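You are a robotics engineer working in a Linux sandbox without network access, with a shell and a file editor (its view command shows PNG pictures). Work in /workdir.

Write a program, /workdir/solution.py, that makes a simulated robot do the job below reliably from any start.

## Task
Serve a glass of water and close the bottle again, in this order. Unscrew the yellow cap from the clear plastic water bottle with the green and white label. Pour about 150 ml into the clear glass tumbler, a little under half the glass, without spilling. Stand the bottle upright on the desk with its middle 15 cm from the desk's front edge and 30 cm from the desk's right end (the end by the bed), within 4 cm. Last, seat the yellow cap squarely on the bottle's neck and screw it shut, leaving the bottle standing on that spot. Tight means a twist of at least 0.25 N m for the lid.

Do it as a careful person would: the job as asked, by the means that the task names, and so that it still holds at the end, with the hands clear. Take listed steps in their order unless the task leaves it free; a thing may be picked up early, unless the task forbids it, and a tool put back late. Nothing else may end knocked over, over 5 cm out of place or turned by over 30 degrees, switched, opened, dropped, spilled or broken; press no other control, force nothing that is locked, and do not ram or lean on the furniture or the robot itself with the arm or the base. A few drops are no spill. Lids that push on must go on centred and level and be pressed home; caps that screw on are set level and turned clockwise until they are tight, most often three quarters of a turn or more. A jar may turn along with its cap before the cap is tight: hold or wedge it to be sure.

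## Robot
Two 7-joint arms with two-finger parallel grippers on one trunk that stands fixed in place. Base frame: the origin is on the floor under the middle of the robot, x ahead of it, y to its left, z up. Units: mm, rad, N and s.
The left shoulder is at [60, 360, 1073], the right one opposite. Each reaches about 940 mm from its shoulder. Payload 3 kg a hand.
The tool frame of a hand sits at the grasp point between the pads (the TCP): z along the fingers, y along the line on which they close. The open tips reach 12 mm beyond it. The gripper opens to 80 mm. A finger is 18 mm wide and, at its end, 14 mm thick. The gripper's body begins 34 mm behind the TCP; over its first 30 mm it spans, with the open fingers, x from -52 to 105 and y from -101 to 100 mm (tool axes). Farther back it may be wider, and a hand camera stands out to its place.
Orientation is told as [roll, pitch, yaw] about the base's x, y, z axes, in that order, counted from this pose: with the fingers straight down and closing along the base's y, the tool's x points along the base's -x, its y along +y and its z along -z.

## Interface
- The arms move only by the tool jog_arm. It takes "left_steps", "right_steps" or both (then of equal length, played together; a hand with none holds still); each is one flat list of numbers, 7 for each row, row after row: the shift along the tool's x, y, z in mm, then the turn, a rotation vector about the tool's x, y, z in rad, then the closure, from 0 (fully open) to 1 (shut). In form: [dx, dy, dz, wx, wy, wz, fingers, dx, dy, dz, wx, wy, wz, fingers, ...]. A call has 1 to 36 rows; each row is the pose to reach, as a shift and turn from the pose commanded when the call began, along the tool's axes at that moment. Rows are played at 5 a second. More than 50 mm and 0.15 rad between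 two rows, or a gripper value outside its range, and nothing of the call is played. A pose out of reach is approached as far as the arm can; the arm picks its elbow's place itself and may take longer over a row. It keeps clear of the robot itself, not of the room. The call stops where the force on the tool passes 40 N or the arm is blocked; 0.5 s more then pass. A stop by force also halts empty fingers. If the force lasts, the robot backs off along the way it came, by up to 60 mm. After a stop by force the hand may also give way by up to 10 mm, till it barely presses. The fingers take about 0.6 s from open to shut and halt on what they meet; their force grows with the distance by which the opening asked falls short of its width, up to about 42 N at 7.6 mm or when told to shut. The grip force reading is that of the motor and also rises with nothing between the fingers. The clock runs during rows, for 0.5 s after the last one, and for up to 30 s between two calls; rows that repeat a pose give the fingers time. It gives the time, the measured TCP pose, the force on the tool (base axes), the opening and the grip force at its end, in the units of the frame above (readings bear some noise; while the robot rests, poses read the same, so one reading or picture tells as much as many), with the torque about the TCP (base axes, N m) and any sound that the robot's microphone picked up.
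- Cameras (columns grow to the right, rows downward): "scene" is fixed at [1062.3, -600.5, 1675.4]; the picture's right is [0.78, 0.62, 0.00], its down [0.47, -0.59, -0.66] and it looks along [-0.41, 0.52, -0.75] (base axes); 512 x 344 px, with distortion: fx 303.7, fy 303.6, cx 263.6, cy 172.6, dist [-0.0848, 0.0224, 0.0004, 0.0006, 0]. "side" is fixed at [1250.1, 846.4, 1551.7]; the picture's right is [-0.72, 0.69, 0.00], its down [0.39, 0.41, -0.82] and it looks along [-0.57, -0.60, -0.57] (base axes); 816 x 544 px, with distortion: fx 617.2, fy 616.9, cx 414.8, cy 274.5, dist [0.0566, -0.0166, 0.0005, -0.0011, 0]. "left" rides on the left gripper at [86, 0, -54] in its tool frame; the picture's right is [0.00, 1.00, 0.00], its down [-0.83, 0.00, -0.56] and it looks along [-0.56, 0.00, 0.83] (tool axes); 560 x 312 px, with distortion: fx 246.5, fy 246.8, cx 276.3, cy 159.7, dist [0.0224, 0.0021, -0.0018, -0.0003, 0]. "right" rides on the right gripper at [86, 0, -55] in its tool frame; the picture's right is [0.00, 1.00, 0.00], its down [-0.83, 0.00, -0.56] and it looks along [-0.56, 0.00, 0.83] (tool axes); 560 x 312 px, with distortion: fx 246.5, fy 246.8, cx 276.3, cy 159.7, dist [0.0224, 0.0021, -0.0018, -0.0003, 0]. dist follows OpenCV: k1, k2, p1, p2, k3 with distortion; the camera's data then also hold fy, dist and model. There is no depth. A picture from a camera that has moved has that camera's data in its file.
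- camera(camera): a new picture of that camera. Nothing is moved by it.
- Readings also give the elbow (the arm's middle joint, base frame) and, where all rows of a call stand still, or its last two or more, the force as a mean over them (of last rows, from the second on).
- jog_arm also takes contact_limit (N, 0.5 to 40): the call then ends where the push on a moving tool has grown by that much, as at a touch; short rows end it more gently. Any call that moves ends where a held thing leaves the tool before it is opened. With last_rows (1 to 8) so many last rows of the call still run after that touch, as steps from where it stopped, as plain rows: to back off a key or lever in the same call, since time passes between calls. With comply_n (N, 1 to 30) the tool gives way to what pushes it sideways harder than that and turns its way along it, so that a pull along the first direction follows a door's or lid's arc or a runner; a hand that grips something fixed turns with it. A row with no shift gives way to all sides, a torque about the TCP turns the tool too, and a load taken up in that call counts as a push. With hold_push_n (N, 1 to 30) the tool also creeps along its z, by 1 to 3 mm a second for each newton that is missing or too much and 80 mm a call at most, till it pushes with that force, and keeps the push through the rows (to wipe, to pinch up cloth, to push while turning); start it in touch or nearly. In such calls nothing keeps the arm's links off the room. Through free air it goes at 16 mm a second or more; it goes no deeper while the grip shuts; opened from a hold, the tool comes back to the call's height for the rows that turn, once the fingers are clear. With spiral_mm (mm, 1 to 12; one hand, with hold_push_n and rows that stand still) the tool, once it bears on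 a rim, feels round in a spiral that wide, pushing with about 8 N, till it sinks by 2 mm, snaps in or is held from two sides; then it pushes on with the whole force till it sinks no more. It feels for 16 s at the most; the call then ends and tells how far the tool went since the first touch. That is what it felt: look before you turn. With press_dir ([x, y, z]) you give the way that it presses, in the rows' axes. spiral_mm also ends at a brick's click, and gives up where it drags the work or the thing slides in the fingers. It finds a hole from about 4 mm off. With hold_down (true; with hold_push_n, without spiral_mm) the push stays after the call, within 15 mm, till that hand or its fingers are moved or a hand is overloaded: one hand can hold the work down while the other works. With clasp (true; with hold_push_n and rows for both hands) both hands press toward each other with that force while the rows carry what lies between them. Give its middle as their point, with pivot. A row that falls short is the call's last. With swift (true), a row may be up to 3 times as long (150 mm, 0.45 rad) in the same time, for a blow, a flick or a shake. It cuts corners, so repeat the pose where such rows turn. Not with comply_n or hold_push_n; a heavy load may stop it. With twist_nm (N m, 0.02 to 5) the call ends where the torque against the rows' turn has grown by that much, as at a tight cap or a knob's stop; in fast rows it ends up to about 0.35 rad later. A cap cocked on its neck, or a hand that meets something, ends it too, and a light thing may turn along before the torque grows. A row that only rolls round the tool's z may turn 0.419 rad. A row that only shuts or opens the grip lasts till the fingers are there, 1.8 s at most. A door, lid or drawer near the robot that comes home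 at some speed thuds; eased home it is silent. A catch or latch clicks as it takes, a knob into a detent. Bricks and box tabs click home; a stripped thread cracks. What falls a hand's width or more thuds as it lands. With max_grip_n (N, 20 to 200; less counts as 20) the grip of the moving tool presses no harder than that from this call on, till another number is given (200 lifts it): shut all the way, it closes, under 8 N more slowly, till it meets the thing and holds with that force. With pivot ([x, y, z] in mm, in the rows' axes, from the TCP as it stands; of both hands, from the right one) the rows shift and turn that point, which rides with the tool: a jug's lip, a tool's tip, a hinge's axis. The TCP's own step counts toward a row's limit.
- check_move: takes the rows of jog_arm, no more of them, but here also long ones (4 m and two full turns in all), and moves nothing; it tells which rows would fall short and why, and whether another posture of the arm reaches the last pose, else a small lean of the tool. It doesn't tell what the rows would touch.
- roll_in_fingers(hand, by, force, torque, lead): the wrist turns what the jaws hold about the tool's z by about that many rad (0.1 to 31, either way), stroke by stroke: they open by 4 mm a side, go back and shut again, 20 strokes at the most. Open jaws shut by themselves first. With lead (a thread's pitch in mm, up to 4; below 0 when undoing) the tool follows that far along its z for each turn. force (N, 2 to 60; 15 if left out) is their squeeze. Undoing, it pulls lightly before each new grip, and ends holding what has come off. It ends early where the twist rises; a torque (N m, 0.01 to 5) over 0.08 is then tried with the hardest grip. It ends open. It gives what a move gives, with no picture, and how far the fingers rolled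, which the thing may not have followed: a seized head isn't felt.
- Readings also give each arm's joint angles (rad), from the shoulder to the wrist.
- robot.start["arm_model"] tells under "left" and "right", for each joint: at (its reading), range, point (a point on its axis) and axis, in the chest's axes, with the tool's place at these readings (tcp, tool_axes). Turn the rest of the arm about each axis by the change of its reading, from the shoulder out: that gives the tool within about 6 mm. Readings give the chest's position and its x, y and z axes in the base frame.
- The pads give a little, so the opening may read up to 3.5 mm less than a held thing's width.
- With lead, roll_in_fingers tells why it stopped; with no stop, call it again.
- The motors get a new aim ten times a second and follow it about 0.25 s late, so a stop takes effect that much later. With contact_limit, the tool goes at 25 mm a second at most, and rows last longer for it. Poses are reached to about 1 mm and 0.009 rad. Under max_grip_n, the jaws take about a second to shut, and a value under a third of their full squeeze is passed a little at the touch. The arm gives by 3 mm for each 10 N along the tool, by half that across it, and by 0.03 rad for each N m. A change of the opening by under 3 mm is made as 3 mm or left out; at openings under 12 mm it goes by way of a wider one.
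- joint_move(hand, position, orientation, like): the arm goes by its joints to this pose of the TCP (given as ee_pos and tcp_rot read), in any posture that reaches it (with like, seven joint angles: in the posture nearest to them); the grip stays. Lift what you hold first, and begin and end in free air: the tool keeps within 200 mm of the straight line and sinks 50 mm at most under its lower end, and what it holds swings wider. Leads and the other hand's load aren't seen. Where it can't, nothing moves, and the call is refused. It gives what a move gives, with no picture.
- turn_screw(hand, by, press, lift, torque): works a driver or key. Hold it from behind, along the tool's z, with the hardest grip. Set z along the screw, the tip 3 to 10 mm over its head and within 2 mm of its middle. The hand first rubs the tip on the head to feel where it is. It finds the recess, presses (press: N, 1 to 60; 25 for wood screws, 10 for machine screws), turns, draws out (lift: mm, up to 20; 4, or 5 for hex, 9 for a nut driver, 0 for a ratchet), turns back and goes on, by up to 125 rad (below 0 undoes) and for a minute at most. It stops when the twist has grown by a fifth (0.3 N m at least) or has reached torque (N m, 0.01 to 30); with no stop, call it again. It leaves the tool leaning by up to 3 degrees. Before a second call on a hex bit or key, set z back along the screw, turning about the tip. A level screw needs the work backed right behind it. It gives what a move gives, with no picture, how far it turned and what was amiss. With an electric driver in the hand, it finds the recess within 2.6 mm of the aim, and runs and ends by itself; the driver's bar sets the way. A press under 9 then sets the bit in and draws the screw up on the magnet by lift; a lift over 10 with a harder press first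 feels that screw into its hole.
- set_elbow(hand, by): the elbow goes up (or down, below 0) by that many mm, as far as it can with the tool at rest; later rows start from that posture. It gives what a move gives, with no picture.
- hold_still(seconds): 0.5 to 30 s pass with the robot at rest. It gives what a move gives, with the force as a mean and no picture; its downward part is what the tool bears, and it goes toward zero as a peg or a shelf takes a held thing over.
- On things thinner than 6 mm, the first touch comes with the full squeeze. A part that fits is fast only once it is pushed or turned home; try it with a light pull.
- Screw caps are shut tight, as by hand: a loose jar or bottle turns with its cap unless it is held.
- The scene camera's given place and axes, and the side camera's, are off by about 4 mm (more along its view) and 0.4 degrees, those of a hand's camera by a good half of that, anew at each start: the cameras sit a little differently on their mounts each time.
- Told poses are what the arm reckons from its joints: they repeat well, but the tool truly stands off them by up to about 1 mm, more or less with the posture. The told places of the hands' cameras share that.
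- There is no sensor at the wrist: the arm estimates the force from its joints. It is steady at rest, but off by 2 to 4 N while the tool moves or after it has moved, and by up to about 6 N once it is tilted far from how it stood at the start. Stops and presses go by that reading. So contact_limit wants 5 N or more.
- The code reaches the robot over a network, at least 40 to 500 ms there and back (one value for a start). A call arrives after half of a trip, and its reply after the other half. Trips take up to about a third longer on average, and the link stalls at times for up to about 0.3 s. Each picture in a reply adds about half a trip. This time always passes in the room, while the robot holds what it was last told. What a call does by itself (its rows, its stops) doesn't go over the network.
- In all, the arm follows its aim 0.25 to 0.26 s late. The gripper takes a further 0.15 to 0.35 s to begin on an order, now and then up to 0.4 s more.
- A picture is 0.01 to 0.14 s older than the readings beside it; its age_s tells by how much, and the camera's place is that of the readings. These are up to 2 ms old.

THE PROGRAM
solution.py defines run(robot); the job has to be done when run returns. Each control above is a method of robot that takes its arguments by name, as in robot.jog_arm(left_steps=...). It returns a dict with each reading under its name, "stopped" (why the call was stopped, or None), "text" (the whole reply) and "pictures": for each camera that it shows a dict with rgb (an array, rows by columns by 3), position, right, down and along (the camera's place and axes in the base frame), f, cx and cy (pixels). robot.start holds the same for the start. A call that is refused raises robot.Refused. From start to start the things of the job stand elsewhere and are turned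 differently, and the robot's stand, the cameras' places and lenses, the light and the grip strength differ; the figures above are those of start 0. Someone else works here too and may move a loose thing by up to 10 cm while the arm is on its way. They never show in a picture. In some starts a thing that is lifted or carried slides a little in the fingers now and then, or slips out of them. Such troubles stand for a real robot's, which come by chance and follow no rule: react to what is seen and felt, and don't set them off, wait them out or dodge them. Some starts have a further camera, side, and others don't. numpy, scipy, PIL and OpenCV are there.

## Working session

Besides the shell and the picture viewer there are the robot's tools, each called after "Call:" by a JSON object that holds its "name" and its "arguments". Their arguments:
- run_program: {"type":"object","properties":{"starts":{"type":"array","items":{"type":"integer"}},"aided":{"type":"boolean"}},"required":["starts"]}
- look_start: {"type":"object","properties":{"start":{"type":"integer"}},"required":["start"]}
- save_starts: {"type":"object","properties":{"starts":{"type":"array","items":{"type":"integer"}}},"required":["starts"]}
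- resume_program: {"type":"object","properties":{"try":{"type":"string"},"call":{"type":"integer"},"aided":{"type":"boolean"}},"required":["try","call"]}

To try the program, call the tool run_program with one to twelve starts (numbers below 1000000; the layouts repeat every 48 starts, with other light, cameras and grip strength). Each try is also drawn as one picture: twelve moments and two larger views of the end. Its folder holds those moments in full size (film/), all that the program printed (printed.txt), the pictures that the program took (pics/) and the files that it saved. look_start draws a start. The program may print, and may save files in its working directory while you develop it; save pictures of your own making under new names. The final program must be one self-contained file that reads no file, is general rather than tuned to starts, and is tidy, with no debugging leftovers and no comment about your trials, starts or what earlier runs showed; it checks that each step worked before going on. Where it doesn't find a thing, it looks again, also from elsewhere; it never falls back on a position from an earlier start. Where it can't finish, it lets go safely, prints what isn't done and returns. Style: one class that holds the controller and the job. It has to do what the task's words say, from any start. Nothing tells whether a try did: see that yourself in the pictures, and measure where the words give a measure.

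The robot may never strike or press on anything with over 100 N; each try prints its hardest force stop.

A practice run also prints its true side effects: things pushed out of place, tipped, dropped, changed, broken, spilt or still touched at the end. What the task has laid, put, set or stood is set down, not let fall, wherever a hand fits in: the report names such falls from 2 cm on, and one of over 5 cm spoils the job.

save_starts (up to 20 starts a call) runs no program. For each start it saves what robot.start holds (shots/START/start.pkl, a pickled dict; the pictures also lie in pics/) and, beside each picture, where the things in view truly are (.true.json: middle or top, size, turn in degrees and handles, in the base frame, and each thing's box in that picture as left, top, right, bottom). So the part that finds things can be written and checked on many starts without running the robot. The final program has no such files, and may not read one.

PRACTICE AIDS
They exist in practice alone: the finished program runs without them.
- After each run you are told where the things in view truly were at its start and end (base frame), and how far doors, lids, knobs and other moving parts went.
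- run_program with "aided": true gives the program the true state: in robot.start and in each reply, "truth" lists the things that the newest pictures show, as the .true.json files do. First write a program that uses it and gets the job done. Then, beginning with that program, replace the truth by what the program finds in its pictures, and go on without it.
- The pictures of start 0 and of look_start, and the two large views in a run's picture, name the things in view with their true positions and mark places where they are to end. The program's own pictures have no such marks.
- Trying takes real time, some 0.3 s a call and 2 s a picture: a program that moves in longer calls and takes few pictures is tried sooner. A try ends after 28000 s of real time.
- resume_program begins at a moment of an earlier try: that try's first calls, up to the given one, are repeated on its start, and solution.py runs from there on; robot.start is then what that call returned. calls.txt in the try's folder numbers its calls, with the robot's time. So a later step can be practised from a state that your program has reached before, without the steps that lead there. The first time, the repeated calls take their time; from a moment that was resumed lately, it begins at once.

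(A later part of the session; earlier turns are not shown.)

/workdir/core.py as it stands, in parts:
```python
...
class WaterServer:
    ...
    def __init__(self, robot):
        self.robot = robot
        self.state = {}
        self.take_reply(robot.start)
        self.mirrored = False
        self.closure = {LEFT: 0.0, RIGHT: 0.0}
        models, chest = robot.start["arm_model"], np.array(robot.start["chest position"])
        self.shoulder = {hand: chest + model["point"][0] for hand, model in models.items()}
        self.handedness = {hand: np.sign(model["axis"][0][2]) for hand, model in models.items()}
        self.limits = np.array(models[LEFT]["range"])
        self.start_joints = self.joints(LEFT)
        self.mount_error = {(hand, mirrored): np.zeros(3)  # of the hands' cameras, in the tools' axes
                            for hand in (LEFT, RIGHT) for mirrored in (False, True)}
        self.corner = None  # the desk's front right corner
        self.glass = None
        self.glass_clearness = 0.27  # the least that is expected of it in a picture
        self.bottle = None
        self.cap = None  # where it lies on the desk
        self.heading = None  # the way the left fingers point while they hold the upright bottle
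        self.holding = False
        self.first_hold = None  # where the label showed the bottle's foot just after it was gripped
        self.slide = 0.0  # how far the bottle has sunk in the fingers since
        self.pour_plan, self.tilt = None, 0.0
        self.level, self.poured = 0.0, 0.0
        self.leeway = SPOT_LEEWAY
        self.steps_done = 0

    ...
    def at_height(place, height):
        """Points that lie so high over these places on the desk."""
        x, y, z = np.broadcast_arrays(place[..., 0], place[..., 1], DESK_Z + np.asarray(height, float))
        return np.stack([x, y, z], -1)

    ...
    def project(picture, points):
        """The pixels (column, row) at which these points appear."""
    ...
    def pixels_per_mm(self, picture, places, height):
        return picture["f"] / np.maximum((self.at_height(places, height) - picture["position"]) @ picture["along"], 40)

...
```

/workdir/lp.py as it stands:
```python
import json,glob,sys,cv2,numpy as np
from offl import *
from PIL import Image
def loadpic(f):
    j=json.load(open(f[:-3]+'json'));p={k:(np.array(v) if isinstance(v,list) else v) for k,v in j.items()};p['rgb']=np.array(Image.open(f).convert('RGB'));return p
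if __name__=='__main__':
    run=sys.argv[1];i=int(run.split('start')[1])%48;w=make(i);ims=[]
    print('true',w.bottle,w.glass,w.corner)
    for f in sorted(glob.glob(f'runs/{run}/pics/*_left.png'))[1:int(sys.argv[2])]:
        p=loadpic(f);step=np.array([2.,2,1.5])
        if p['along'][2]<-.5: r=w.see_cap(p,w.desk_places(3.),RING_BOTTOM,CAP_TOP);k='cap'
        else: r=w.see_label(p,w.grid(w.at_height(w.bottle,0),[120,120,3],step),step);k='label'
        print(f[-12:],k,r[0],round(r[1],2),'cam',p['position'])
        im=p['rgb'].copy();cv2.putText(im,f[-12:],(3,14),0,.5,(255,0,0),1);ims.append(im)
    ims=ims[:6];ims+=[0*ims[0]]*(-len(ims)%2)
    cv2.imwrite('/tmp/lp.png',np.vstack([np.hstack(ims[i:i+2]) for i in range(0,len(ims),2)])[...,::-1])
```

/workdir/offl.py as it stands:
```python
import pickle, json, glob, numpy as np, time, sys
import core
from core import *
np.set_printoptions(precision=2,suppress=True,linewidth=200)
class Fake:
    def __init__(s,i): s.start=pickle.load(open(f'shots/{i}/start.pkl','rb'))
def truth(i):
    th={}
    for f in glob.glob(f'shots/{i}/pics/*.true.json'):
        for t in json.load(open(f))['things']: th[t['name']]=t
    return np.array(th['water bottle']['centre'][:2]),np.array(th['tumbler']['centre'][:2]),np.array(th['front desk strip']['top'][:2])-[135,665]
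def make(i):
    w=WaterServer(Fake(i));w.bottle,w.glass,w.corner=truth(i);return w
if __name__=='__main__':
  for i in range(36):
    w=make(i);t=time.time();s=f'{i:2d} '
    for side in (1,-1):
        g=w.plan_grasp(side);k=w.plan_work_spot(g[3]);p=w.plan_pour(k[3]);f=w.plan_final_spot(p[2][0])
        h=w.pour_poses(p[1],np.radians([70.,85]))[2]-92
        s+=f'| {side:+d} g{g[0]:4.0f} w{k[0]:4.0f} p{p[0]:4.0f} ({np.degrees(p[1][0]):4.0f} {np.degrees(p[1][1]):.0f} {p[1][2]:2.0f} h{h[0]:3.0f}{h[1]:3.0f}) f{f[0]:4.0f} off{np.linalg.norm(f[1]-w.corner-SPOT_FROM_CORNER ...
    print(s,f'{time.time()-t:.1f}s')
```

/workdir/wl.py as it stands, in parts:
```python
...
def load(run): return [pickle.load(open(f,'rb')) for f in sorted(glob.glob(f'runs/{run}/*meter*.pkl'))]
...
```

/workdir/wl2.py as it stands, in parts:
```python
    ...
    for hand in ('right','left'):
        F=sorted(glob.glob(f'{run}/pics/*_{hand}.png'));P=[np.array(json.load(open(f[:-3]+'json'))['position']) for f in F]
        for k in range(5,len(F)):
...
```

```bash
cd /workdir && cmp solution.py final_v5.py && echo same; for d in runs/056_*; do echo "$d: $(cat $d/printed.txt | head -5 | cut -c1-200)"; done; python3 wl2.py 'runs/056_*'; python3 - <<'EOF'
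import numpy as np
R={269:((770,-181),(755,185)),270:((768,-134),(755,235)),271:((772,-181),(755,185)),272:((723,-124),(705,235)),273:((803,-170),(805,185)),274:((745,-236),(755,135)),275:((764,-176),(755,185)),279:((719,-133),(705,235)),280:((720,-132),(705,235)),281:((802,-171),(805,185)),283:((722,-135),(705,235)),285:((775,-182),(755,185))}
print({k:round(float(np.linalg.norm(np.subtract(a,np.add(b,(15,-365)))))) for k,(a,b) in R.items()})
EOF
for d in runs/055_* runs/056_*; do echo "$d rolls=$(grep -c roll_in $d/calls.txt) holds=$(grep -c hold_still $d/calls.txt) swings=$(grep -c joint_move $d/calls.txt)"; done
```

```text
same
runs/056_start269: 
runs/056_start270: 
runs/056_start271: 
runs/056_start272: 
runs/056_start273: 
runs/056_start274: 
runs/056_start275: 
runs/056_start279: 
runs/056_start280: 
runs/056_start281: 
runs/056_start283: 
runs/056_start285: 
{269: 1, 270: 4, 271: 2, 272: 7, 273: 20, 274: 26, 275: 7, 279: 3, 280: 2, 281: 20, 283: 5, 285: 5}
runs/055_start199 rolls=2 holds=0 swings=2
runs/055_start249 rolls=2 holds=0 swings=1
runs/055_start253 rolls=2 holds=0 swings=1
runs/055_start256 rolls=2 holds=0 swings=1
runs/055_start258 rolls=2 holds=0 swings=1
runs/055_start260 rolls=2 holds=0 swings=1
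runs/055_start262 rolls=2 holds=0 swings=1
runs/055_start263 rolls=2 holds=0 swings=1
runs/055_start265 rolls=2 holds=0 swings=1
runs/055_start266 rolls=2 holds=0 swings=1
runs/055_start267 rolls=2 holds=0 swings=1
runs/055_start268 rolls=2 holds=0 swings=1
runs/056_start269 rolls=2 holds=0 swings=1
runs/056_start270 rolls=2 holds=0 swings=1
runs/056_start271 rolls=2 holds=0 swings=1
runs/056_start272 rolls=2 holds=0 swings=1
runs/056_start273 rolls=2 holds=0 swings=1
runs/056_start274 rolls=2 holds=0 swings=1
runs/056_start275 rolls=2 holds=0 swings=1
runs/056_start279 rolls=2 holds=0 swings=2
runs/056_start280 rolls=2 holds=0 swings=2
runs/056_start281 rolls=2 holds=0 swings=1
runs/056_start283 rolls=2 holds=0 swings=1
runs/056_start285 rolls=2 holds=0 swings=1
```

View /tmp/af.png

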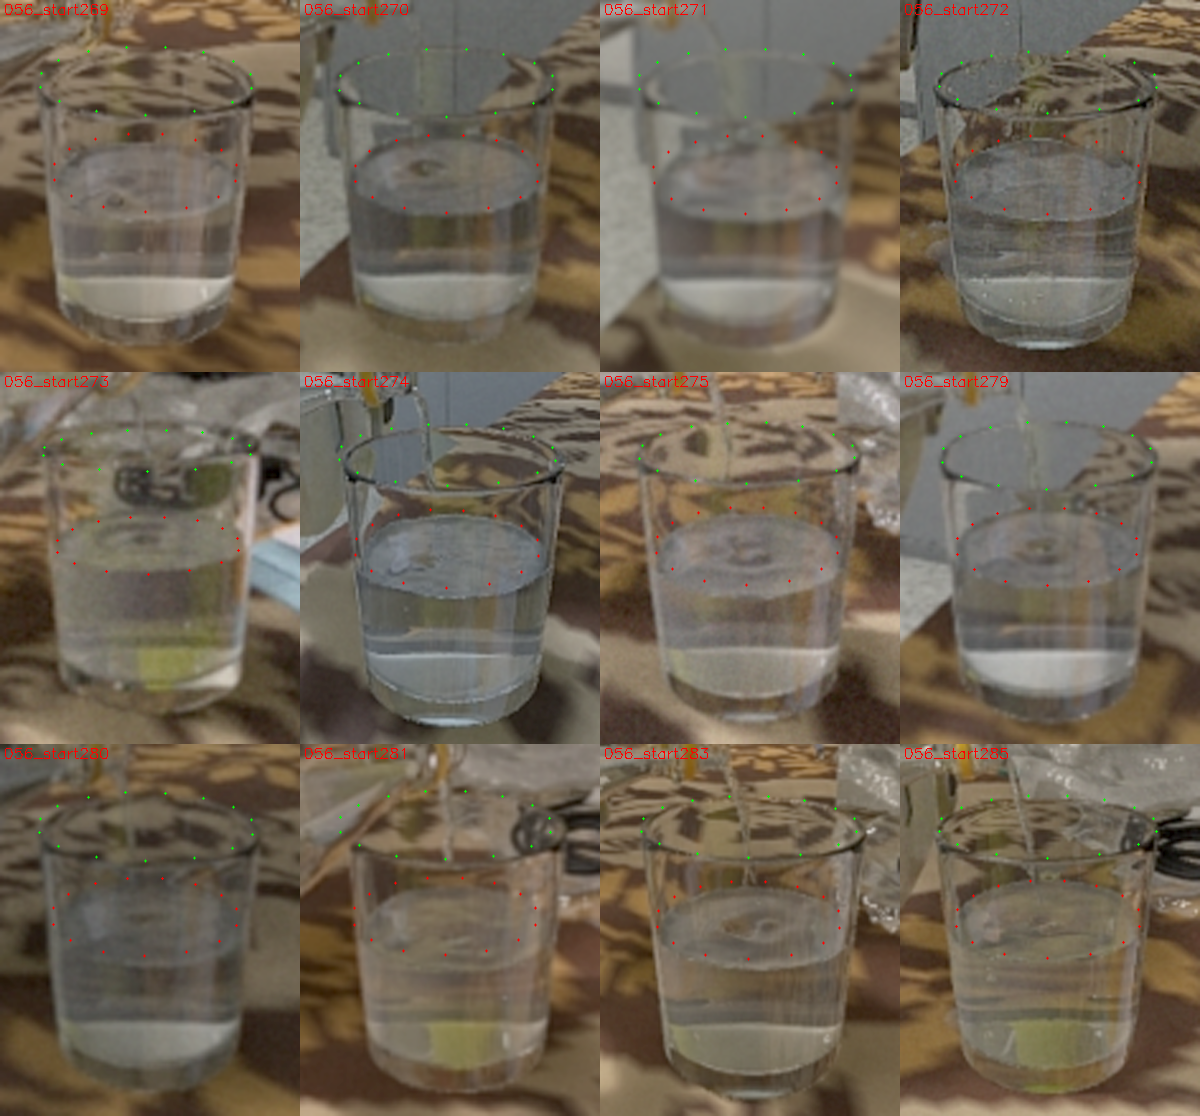

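View /workdir/runs/056_start275/film.png

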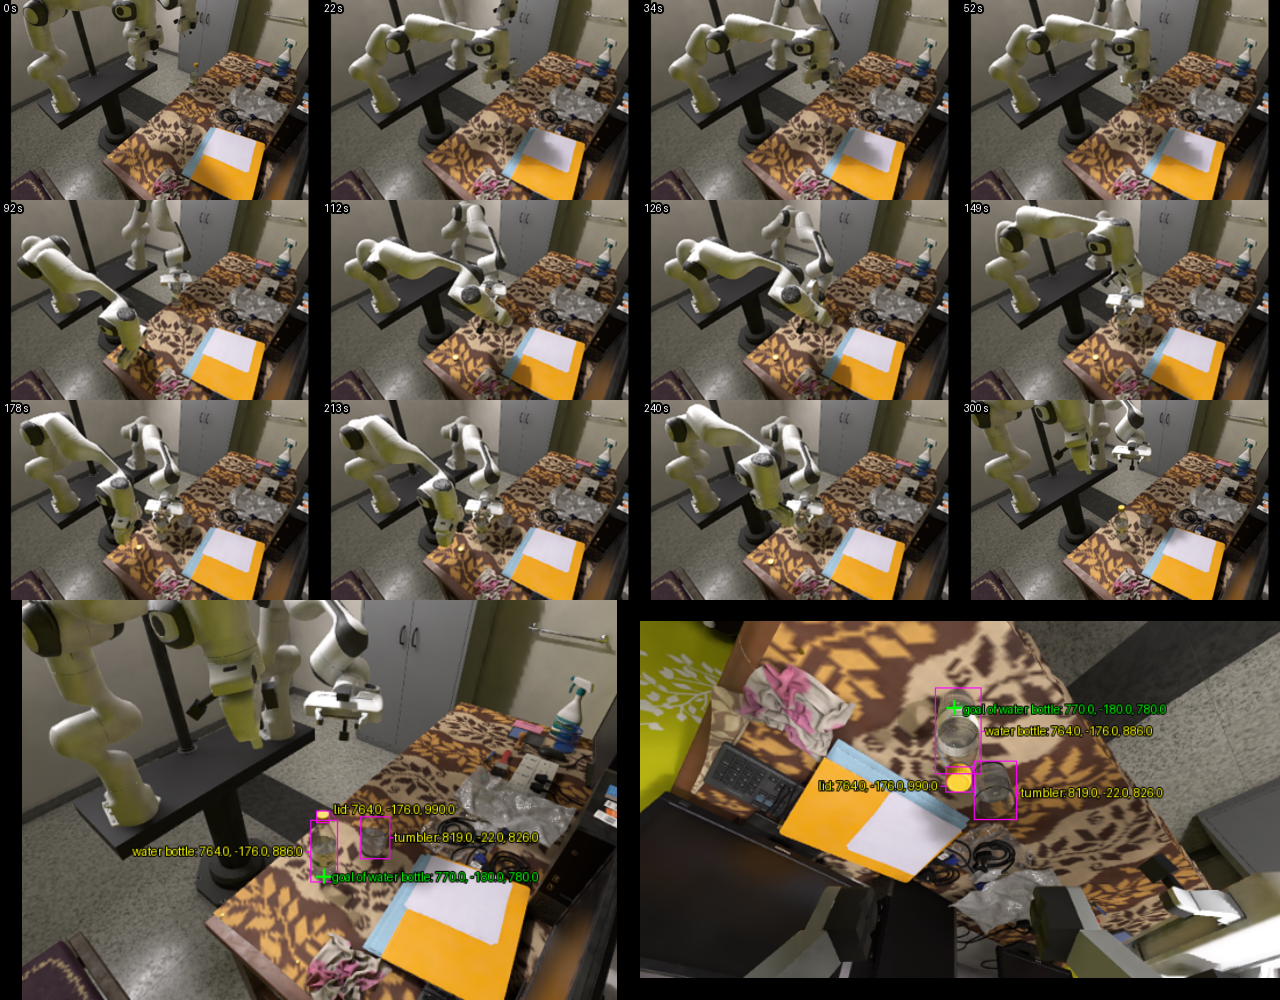

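```bash
cd /workdir && python3 - <<'EOF'
import glob,cv2,numpy as np,json
def sheet(F,out,n=4,w=420):
    T=[]
    for f in F:
        im=cv2.imread(f);im=cv2.resize(im,(w,int(w*im.shape[0]/im.shape[1])),interpolation=cv2.INTER_CUBIC)
        im=(255*(im/255.)**0.75).astype(np.uint8)
        cv2.putText(im,f.split('/')[-1],(3,14),0,.5,(0,0,255),1);T.append(im)
    T+=[0*T[0]]*(-len(T)%n)
    cv2.imwrite(out,np.vstack([np.hstack(T[i:i+n]) for i in range(0,len(T),n)]))
F=sorted(glob.glob('runs/056_start275/pics/*_right.png'));print([f.split('/')[-1][:3] for f in F])
sheet(F[-16:],'/tmp/a275.png')
F=sorted(glob.glob('runs/056_start272/pics/*_right.png'));P=[np.array(json.load(open(f[:-3]+'json'))['position']) for f in F]
K=[k for k in range(1,len(F)) if np.linalg.norm(P[k]-P[k-1])<1];print(K,[f.split('/')[-1][:3] for f in F])
K=[k for k in K if k>5]
S=[F[k] for k in np.linspace(K[0],K[-1],11).astype(int)]+[F[K[-1]+1]]
T=[]
for f in S:
    im=cv2.imread(f)[::-1,::-1][0:312,130:430];im=cv2.resize(im,None,fx=1.4,fy=1.4,interpolation=cv2.INTER_CUBIC);im=(255*(im/255.)**0.7).astype(np.uint8).copy()
    cv2.putText(im,f.split('/')[-1],(3,14),0,.5,(0,0,255),1);T.append(im)
cv2.imwrite('/tmp/a272.png',np.vstack([np.hstack(T[i:i+4]) for i in range(0,12,4)]))
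EOF
awk '$2>170' runs/056_start275/calls.txt | awk '{printf "%s:%s:%s ", $1,$2,$4}'; echo; ls runs/056_start275/pics | tail -60 | grep png | tr '\n' ' '
```

```text
['000', '002', '004', '011', '013', '016', '031', '045', '048', '055', '061', '064', '075', '080', '082', '085', '087', '089', '091', '093', '095', '097', '100', '102', '104', '106', '108', '110', '112', '115', '117', '119', '121', '123', '148', '156', '159', '161', '171', '173', '176', '183', '186', '188', '198', '200', '208', '210', '212', '219', '221', '224', '229', '234']
[14, 15, 16, 17, 18, 19, 20, 21, 22, 23, 24, 25, 26, 27, 28, 29, 30, 31, 32, 33, 34, 35, 36, 37, 38] ['000', '002', '004', '011', '013', '016', '031', '051', '054', '061', '067', '070', '076', '081', '083', '086', '088', '090', '092', '094', '096', '098', '101', '103', '105', '107', '109', '111', '113', '116', '118', '120', '122', '124', '126', '128', '131', '133', '135', '172', '179', '181', '184', '189', '194']
132:170.5:jog_arm 133:173.2:jog_arm 134:175.5:jog_arm 135:175.5:camera 136:178.0:jog_arm 137:178.1:camera 138:180.0:jog_arm 139:180.0:camera 140:181.1:jog_arm 141:182.4:jog_arm 142:184.6:jog_arm 143:185.5:jog_arm 144:187.4:jog_arm 145:189.0:jog_arm 146:190.1:jog_arm 147:194.8:jog_arm 148:194.8:camera 149:197.0:jog_arm 150:197.0:camera 151:200.5:jog_arm 152:200.5:camera 153:201.7:jog_arm 154:203.0:jog_arm 155:204.8:jog_arm 156:205.7:jog_arm 157:208.4:jog_arm 158:210.6:jog_arm 159:210.7:camera 160:213.2:jog_arm 161:213.2:camera 162:215.1:jog_arm 163:215.2:camera 164:216.2:jog_arm 165:217.6:jog_arm 166:219.8:jog_arm 167:220.7:jog_arm 168:222.7:jog_arm 169:224.2:jog_arm 170:225.4:jog_arm 171:226.5:jog_arm 172:226.6:camera 173:228.5:jog_arm 174:228.5:camera 175:229.5:jog_arm 176:230.9:jog_arm 177:233.1:jog_arm 178:234.1:jog_arm 179:235.9:jog_arm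 180:239.7:jog_arm 181:239.8:camera 182:241.9:jog_arm 183:241.9:camera 184:245.8:jog_arm 185:245.8:camera 186:246.9:jog_arm 187:248.2:jog_arm 188:250.0:jog_arm 189:250.9:jog_arm 190:254.2:jog_arm 191:254.3:camera 192:255.3:jog_arm 193:255.3:camera 194:256.1:jog_arm 195:259.0:jog_arm 196:259.0:camera 197:286.9:roll_in_fingers 198:288.0:jog_arm 199:289.1:jog_arm 200:289.2:camera 201:291.9:jog_arm 202:293.0:jog_arm 203:297.6:jog_arm 204:299.5:jog_arm 205:299.6:camera 
115_right.png 117_right.png 119_right.png 121_right.png 123_right.png 126_left.png 135_left.png 140_left.png 143_left.png 146_left.png 148_right.png 156_right.png 159_right.png 161_right.png 171_right.png 173_right.png 176_right.png 183_right.png 186_right.png 188_right.png 198_right.png 200_right.png 208_right.png 210_right.png 212_right.png 219_right.png 221_right.png 224_right.png 229_right.png 234_right.png 
```

View /tmp/a275.png

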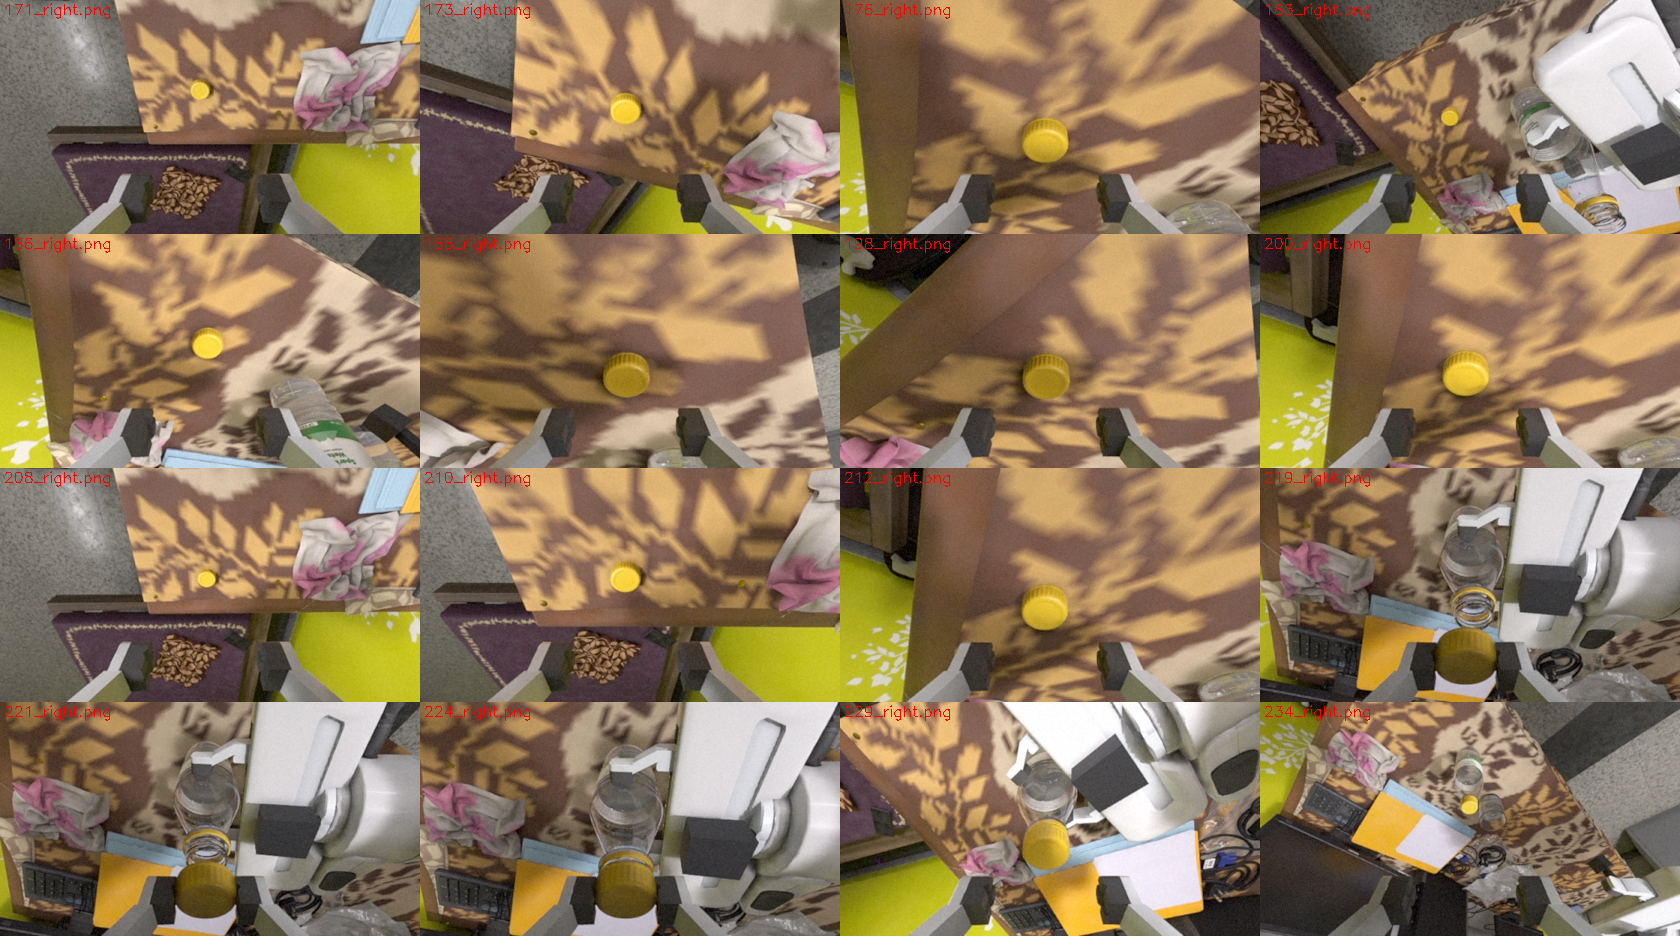

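View /tmp/a272.png

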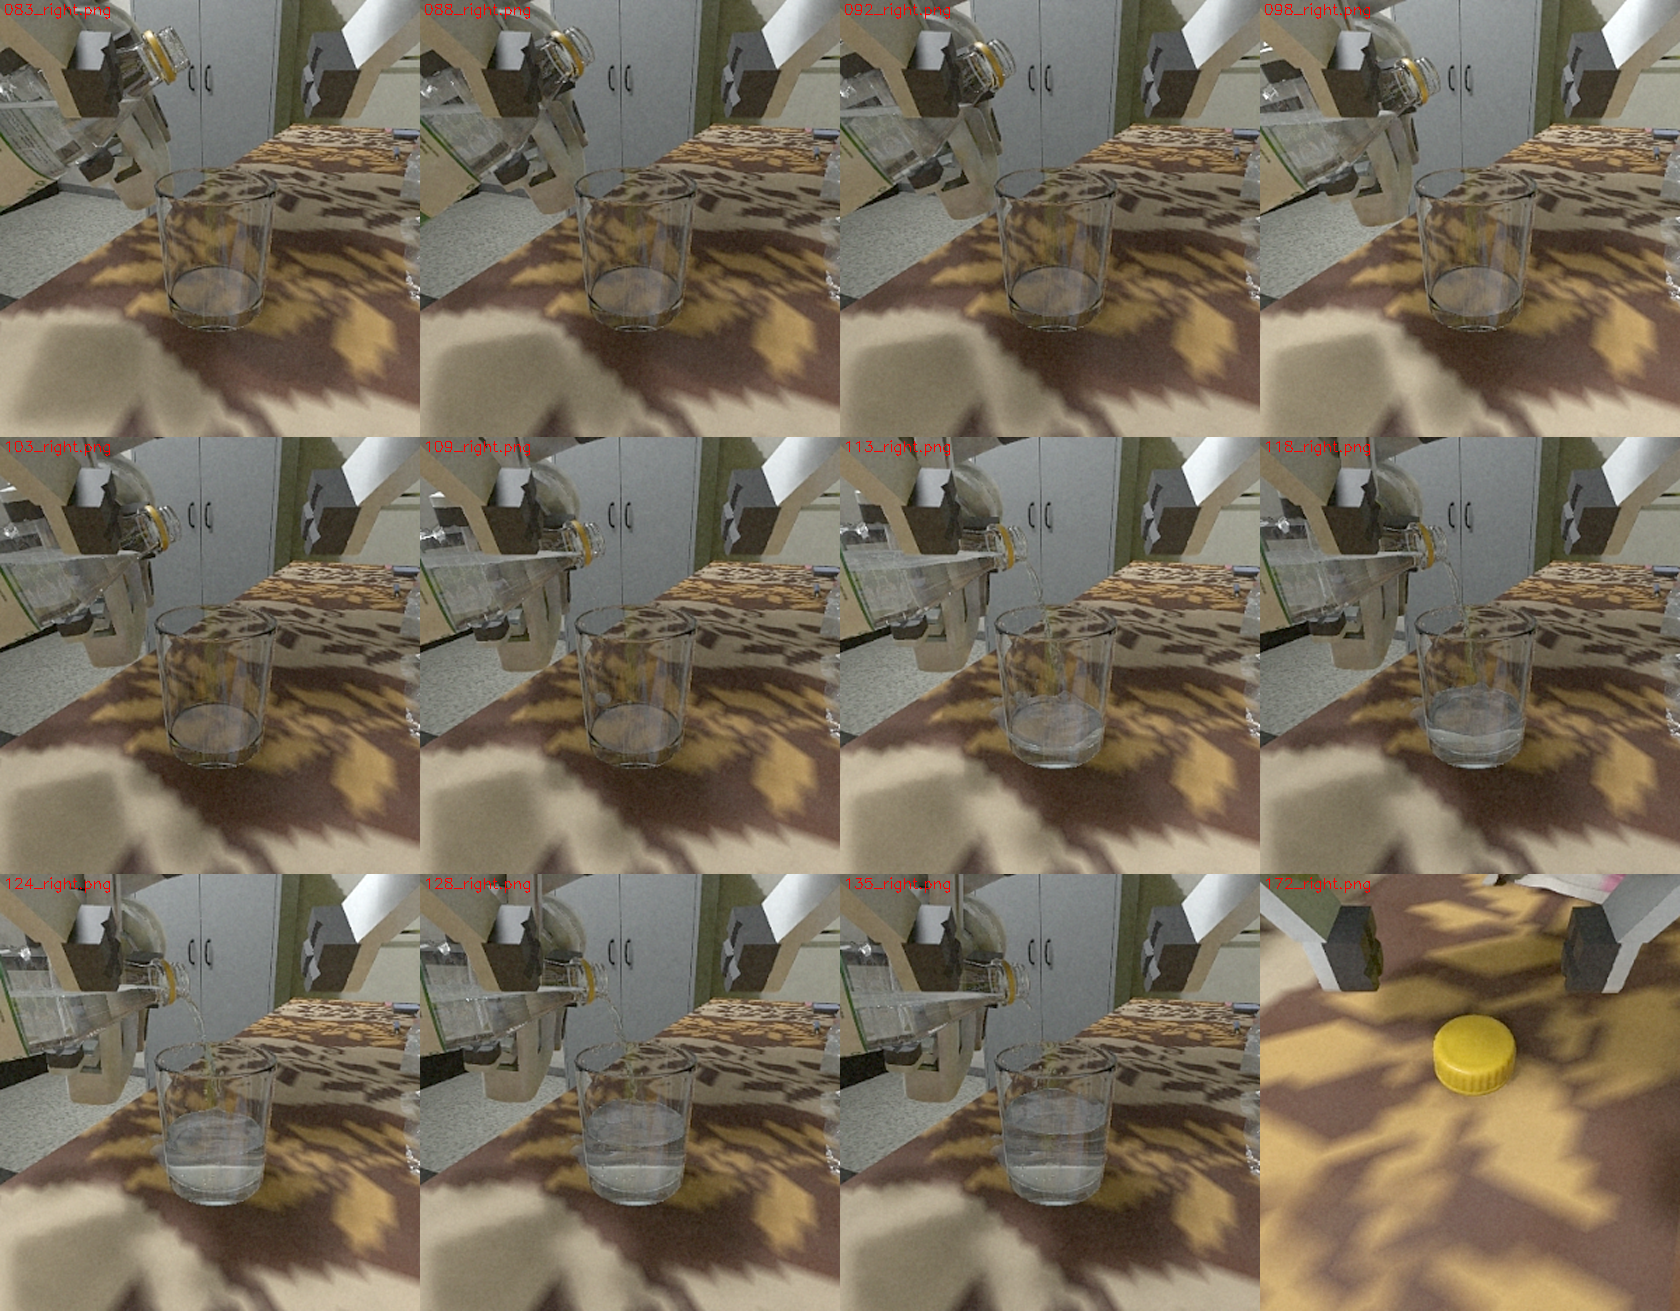

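```bash
cd /workdir && grep -n "def pour_poses" -A32 solution.py; grep -n "def plan_pour" -A40 solution.py; grep -n "def held_bottle" -A14 solution.py; cat lp.py; cat ev2.py
```

```text
491:    def pour_poses(self, plan, tilts):
492-        """The left tool's poses, and the lip's heights, as the bottle tips to its left towards the glass.
493-
494-        The plan holds the hand's heading, the way of the tip from that heading, and how far the lip keeps
495-        to the hand's side of the glass's middle.
496-        """
497-        heading, veer, aside = plan
498-        grid = np.radians(np.arange(0, 101, 2))
499-        tips = self.turn(2, heading + veer) @ self.turn(1, grid) @ self.turn(2, -veer)
500-        lip = np.append(MOUTH_RADIUS * self.way(veer), BOTTLE_HEIGHT)
501-        back = np.interp(np.degrees(grid), [0, 24, 52], [102, 72, 12])
502-        over_desk = np.arccos(np.clip((self.glass[0] - self.corner[0] - 52 - aside) / back[0], -1, 1))
503-        first = heading + veer if abs(heading + veer) > over_desk else over_desk
504-        towards = np.interp(np.degrees(grid), [0, 44], [first, heading + veer])
505-        lips = self.glass - back[:, None] * self.way(towards) + aside * self.way(towards + np.pi / 2)
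506-        feet = self.at_height(lips, 0) - tips @ lip
507-        balls = np.concatenate([self.placed(BOTTLE_BALLS, feet, tips),
508-                                self.placed(HAND_BALLS, *self.hold_pose(feet, tips))], 1)
509-        beside = np.maximum(np.linalg.norm(balls[..., :2] - self.glass, axis=-1) - GLASS_RIM - 1, 0)
510-        reach = (balls[..., 3] + 11) ** 2 - beside ** 2
511-        over_glass = np.where(reach > 0, DESK_Z + GLASS_HEIGHT + np.sqrt(np.abs(reach)), 0)
512-        heights = (np.maximum(over_glass, self.floor_under(balls) + balls[..., 3] + 16) - balls[..., 2]).max(1)
513-        heights = np.maximum(heights, GLASS_HEIGHT + 20)
514-        heights[0] = max(heights[0], BOTTLE_HEIGHT + LOW_LIFT)
515-        heights = (heights[None] - 110 * np.abs(grid[:, None] - grid[None])).max(1)
516-        feet[:, 2] += heights
517-        feet = np.stack([np.interp(tilts, grid, column) for column in feet.T], -1)
518-        tips = self.turn(2, heading + veer) @ self.turn(1, tilts) @ self.turn(2, -veer)
519-        return (*self.hold_pose(feet, tips), np.interp(tilts, grid, heights))
520-
521-    def plan_pour(self, joints):
522-        """The best way to tip the bottle over the glass: (room, plan, postures)."""
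523-        skews = -np.sign(joints[4]) * np.radians(np.arange(5, 80, 7))
521:    def plan_pour(self, joints):
522-        """The best way to tip the bottle over the glass: (room, plan, postures)."""
523-        skews = -np.sign(joints[4]) * np.radians(np.arange(5, 80, 7))
524-        plans = np.array([(self.heading_at(self.glass, skew), veer, aside) for skew in skews
525-                          for veer in np.radians([70, 80, 90]) for aside in (0, 7, 14)])
526-        tilts = np.radians(np.arange(0, 97, 6))
527-        positions, axes, heights = map(np.array, zip(*[self.pour_poses(plan, tilts) for plan in plans]))
528-        feet = self.held_bottle(positions[:, 0], axes[:, 0])[0]
529-        postures = self.posture_on_arrival(joints, feet[:, :2], plans[:, 0])
530-        room, along = self.rate(LEFT, postures, positions, axes, loaded=True)
531-        if self.cap is not None:
532-            room = np.minimum(room, np.linalg.norm(feet[:, :2] - self.cap, axis=1) - 80)
533-        fall = heights[:, tilts > 1.25].mean(1) - GLASS_HEIGHT
534-        costs = fall / 8 + plans[:, 2] / 4 + 10 * np.abs(plans[:, 1] - np.radians(80)) + heights[:, 0] / 3
535-        best = np.argmax(3 * np.minimum(room, 10) - costs)
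536-        return room[best], plans[best], along[best]
537-
538-    def plan_route(self, place, heading):
539-        """The held bottle's way to a place, low and round the glass if it can: (positions, axes, postures)."""
540-        start = self.held_bottle(*self.pose(LEFT))[0]
541-        skew = self.wrap(self.heading - self.heading_at(start[:2], 0))
542-        end_skew = self.wrap(heading - self.heading_at(place, 0))
543-        ring = np.concatenate([self.glass + radius * self.way(np.arange(12) * np.pi / 6) for radius in (108, 150)])
544-        ring = ring[ring[:, 0] < self.corner[0] + FREE_DEPTH - 25]
545-        detours = [[]] + [[a] for a in ring] + [[a, b] for a in ring for b in ring if 40 < np.linalg.norm(a - b) < 160]
546-        routes, lengths = map(np.array, zip(*[self.polyline([start[:2], *detour, place], 25)
547-                                              for detour in detours + [[]]]))
548-        lifts = np.append(np.full(len(detours), LOW_LIFT), HIGH_LIFT)
549-        headings = self.heading_at(routes, np.linspace(skew, end_skew, 25))
550-        positions, axes = self.upright_pose(routes, headings, lifts[:, None])
551-        room, postures = self.rate(LEFT, self.joints(LEFT), positions, axes, loaded=True)
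552-        off_desk = np.maximum(self.corner[0] + 35 - routes[..., 0], 0).max(1)
553-        costs = lengths / 60 + lifts / 3 + off_desk / 2
554-        best = np.argmax(3 * np.minimum(room, 10) + 0.5 * np.minimum(room, 22) - costs)
555-        if room[best] < 0:
556-            raise RuntimeError("there is no way to carry the bottle past the glass")
557-        return positions[best], axes[best], postures[best]
558-
559-    def plan_descent(self):
560-        """The place nearest to the held bottle where it can go down to the desk with the hand clear of the glass."""
561-        foot, axes = self.held_bottle(*self.pose(LEFT))
175:    def held_bottle(self, position, axes):
176-        """The foot and the axes of the bottle that the left tool holds in this pose."""
177-        axes = axes @ self.turn(1, -np.pi / 2 - HOLD_PITCH)
178-        return position - axes @ np.array([-HOLD_SHORT, 0.0, HOLD_HEIGHT + self.slide]), axes
179-
180-    def upright_pose(self, place, heading, lift=0.0):
181-        return self.hold_pose(self.at_height(place, lift), self.turn(2, heading))
182-
183-    # ---------------------------------------------------------------- the arms' model
184-
185-    def links(self, hand, joints):
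186-        """The links' axes, and the places of elbow, wrist and tool, at these joint angles."""
187-        axes, frame = [], np.eye(3)
188-        for i in range(7):
189-            step = self.turn(1, joints[..., i]) if i % 2 else self.turn(2, self.handedness[hand] * joints[..., i])
import json,glob,sys,cv2,numpy as np
from offl import *
from PIL import Image
def loadpic(f):
    j=json.load(open(f[:-3]+'json'));p={k:(np.array(v) if isinstance(v,list) else v) for k,v in j.items()};p['rgb']=np.array(Image.open(f).convert('RGB'));return p
if __name__=='__main__':
    run=sys.argv[1];i=int(run.split('start')[1])%48;w=make(i);ims=[]
    print('true',w.bottle,w.glass,w.corner)
    for f in sorted(glob.glob(f'runs/{run}/pics/*_left.png'))[1:int(sys.argv[2])]:
        p=loadpic(f);step=np.array([2.,2,1.5])
        if p['along'][2]<-.5: r=w.see_cap(p,w.desk_places(3.),RING_BOTTOM,CAP_TOP);k='cap'
        else: r=w.see_label(p,w.grid(w.at_height(w.bottle,0),[120,120,3],step),step);k='label'
        print(f[-12:],k,r[0],round(r[1],2),'cam',p['position'])
        im=p['rgb'].copy();cv2.putText(im,f[-12:],(3,14),0,.5,(255,0,0),1);ims.append(im)
    ims=ims[:6];ims+=[0*ims[0]]*(-len(ims)%2)
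    cv2.imwrite('/tmp/lp.png',np.vstack([np.hstack(ims[i:i+2]) for i in range(0,len(ims),2)])[...,::-1])
from lp import *
run=sys.argv[1];ims=[]
for f in sorted(glob.glob(f'runs/{run}/pics/*_left.png')+glob.glob(f'runs/{run}/pics/*_right.png'))[eval(sys.argv[2])]:
    p=loadpic(f);print(f[-13:],np.round(p['position'],1),np.round(p['along'],2))
    im=cv2.resize(p['rgb'],None,fx=.7,fy=.7,interpolation=cv2.INTER_AREA);im=(255*(im/255.)**.75).astype(np.uint8)
    cv2.putText(im,f.split('/')[-1][:-4],(3,14),0,.5,(255,0,0),1);ims.append(im)
ims+=[0*ims[0]]*(-len(ims)%3)
cv2.imwrite('/tmp/lp.png',np.vstack([np.hstack(ims[i:i+3]) for i in range(0,len(ims),3)])[...,::-1])
```

```bash
cd /workdir && cat > wet.py <<'EOF'
from lp import *
rows=[]
for run in sorted(sum([glob.glob(a) for a in sys.argv[1:]],[])):
    i=int(run.split('start')[1])%48;w=make(i);g=w.glass.copy();best=None
    for hand in ('right','left'):
        F=sorted(glob.glob(f'{run}/pics/*_{hand}.png'));P=[np.array(json.load(open(f[:-3]+'json'))['position']) for f in F]
        for k in range(5,len(F)):
            if all(np.linalg.norm(P[k]-P[k-j])<1 for j in range(1,6)):
                j=k
                while np.linalg.norm(P[j-1]-P[k])<1: j-=1
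                best=F[j],F[k]
    if best is None: continue
    p0,p=loadpic(best[0]),loadpic(best[1])
    u,v=w.project(p,w.at_height(g,25)).astype(int);k=w.pixels_per_mm(p,g,25)
    a,b=int(80*k),int(50*k)
    cut=lambda im:cv2.resize(np.ascontiguousarray(np.pad(im,((150,150),(150,150),(0,0)))[v+150-b:v+150+b,u+150-a:u+150+a][::-1,::-1]),(256,160),interpolation=cv2.INTER_CUBIC)
    A,B=(cv2.GaussianBlur(q['rgb'].astype(np.float32),(0,0),1) for q in(p0,p));A*=np.median(B/(A+1e-3))
    im=cut(np.clip(128+4*(B-A),0,255).astype(np.uint8))
    cv2.putText(im,run[5:],(3,14),0,.5,(255,0,0),1);rows.append(im)
n=6;rows+=[0*rows[0]]*(-len(rows)%n)
cv2.imwrite('/tmp/af.png',np.vstack([np.hstack(rows[i:i+n]) for i in range(0,len(rows),n)])[...,::-1])
EOF
python3 wet.py 'runs/044_*' 'runs/048_*' 'runs/055_*' 'runs/056_*'; awk '$2>60 && $2<135' runs/056_start272/calls.txt | awk '{printf "%s:%s:%s ", $1,$2,$4}'; ls dev_res* ; cat $(ls -t dev_res*.py | head -1)
```

```text
40:61.7:jog_arm 41:63.5:jog_arm 42:63.5:camera 43:67.0:jog_arm 44:67.0:camera 45:68.5:jog_arm 46:69.8:jog_arm 47:94.1:roll_in_fingers 48:95.3:jog_arm 49:96.9:jog_arm 50:96.9:camera 51:100.7:jog_arm 52:102.3:jog_arm 53:103.4:jog_arm 54:104.6:jog_arm 55:104.6:camera 56:108.8:jog_arm 57:108.8:camera 58:110.0:jog_arm 59:111.2:jog_arm 60:112.3:jog_arm 61:112.3:camera 62:113.9:jog_arm 63:113.9:camera 64:116.1:jog_arm 65:120.6:jog_arm 66:120.7:camera 67:120.8:camera 68:121.8:jog_arm 69:121.8:camera 70:122.8:jog_arm 71:122.8:camera 72:123.8:jog_arm 73:123.8:camera 74:124.8:jog_arm 75:124.8:camera 76:125.8:jog_arm 77:125.9:camera 78:126.8:jog_arm 79:126.9:camera 80:127.9:jog_arm 81:127.9:camera 82:128.9:jog_arm 83:128.9:camera 84:129.9:jog_arm 85:129.9:camera 86:130.9:jog_arm 87:131.0:camera 88:131.9:jog_arm 89:132.0:camera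 90:133.0:jog_arm 91:133.0:camera 92:134.0:jog_arm 93:134.0:camera dev_res.py
dev_res2.py
dev_res3.py
Q0=[-0.033, -0.368, -0.044, 2.063, -0.016, 1.449, -0.073]
ARM={'left': {'at': [-0.03403, -0.36914, -0.04294, 2.06211, -0.01588, 1.44845, -0.07261], 'range': [[-2.86234, 2.86234], [-1.72788, 1.72788], [-2.86234, 2.86234], [0.10472, 3.03687], [-2.86234, 2.86234], [-0.57596, 3.12414], [-3.64774, 2.07694]], 'point': [[60.0, 360.0, 0.0], [60.0, 360.0, 0.0], [-53.9, 356.1, 294.7], [22.8, 362.3, 324.5], [412.8, 391.8, 359.4], [412.8, 391.8, 359.4], [500.6, 398.2, 252.4]], 'axis': [[0.0, 0.0, -1.0], [-0.034, 0.9994, 0.0], [0.3606, 0.0123, -0.9326], [-0.074, 0.9971, -0.0155], [-0.9899, -0.0716, 0.1222], [-0.0721, 0.9974, 0.0002], [0.0001, -0.0002, 1.0]], 'slides': [False, False, False, False, False, False, False], 'tcp': [500.6, 398.2, 152.4], 'tool_axes': [[-1.0, 0.0004, 0.0001], [0.0004, 1.0, 0.0002], [-0.0001, 0.0002, -1.0]]}, 'right': {'at': [0.31782, 0.20839, 0.09111, 1.47358, -0.01902, 1.46049, 0.40928], 'range': [[-2.86234, 2.86234], [-1.72788, 1.72788], [-2.86234, 2.86234], [0.10472, 3.03687], [-2.86234, 2.86234], [-0.57596, 3.12414], [-3.64774, 2.07694]], 'point': [[60.0, -360.0, 0.0], [60.0, -360.0, 0.0], [122.1, -339.6, 309.2], [196.1, -307.3, 292.2], [555.2, -153.3, 331.9], [555.2, -153.3, 331.9], [636.0, -118.3, 224.9]], 'axis': [[0.0, 0.0, 1.0], [-0.3125, 0.9499, 0.0], [0.1965, 0.0646, 0.9784], [-0.3958, 0.9182, 0.0188], [0.9119, 0.3953, -0.11], [-0.3978, 0.9175, -0.0002], [0.0002, -0.0001, -1.0]], 'slides': [False, False, False, False, False, False, False], 'tcp': [636.0, -118.4, 124.9], 'tool_axes': [[-1.0, 0.0002, -0.0002], [0.0002, 1.0, -0.0001], [0.0002, -0.0001, -1.0]]}}
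def run(robot):
    robot.start.setdefault('arm_model',ARM)
    s=Traced(robot)
    s.start_joints=np.array(Q0);s.corner=np.array([670.,-480]);s.glass=np.array([843.,-82]);s.cap=None
    f,A=s.held_bottle(*s.pose(LEFT));s.bottle=f[:2];s.heading=s.bearing(A[:,0]);s.holding=True;s.closure={LEFT:1.,RIGHT:0.}
    s.first_hold=np.array([6.0,0,0.])
    P,X,_=s.plan_route(f[:2]+[-90,-120],s.heading-0.3)
    print(s.walk(P[6:],X[6:]), s.opening(LEFT), s.truth['water bottle'])
    s.picture(LEFT);print(s.truth['water bottle'], s.opening(LEFT), s.bottle)
    s.attempt(s.regrip)
    s.picture(LEFT);print(s.truth['water bottle'], s.opening(LEFT), s.bottle)
```

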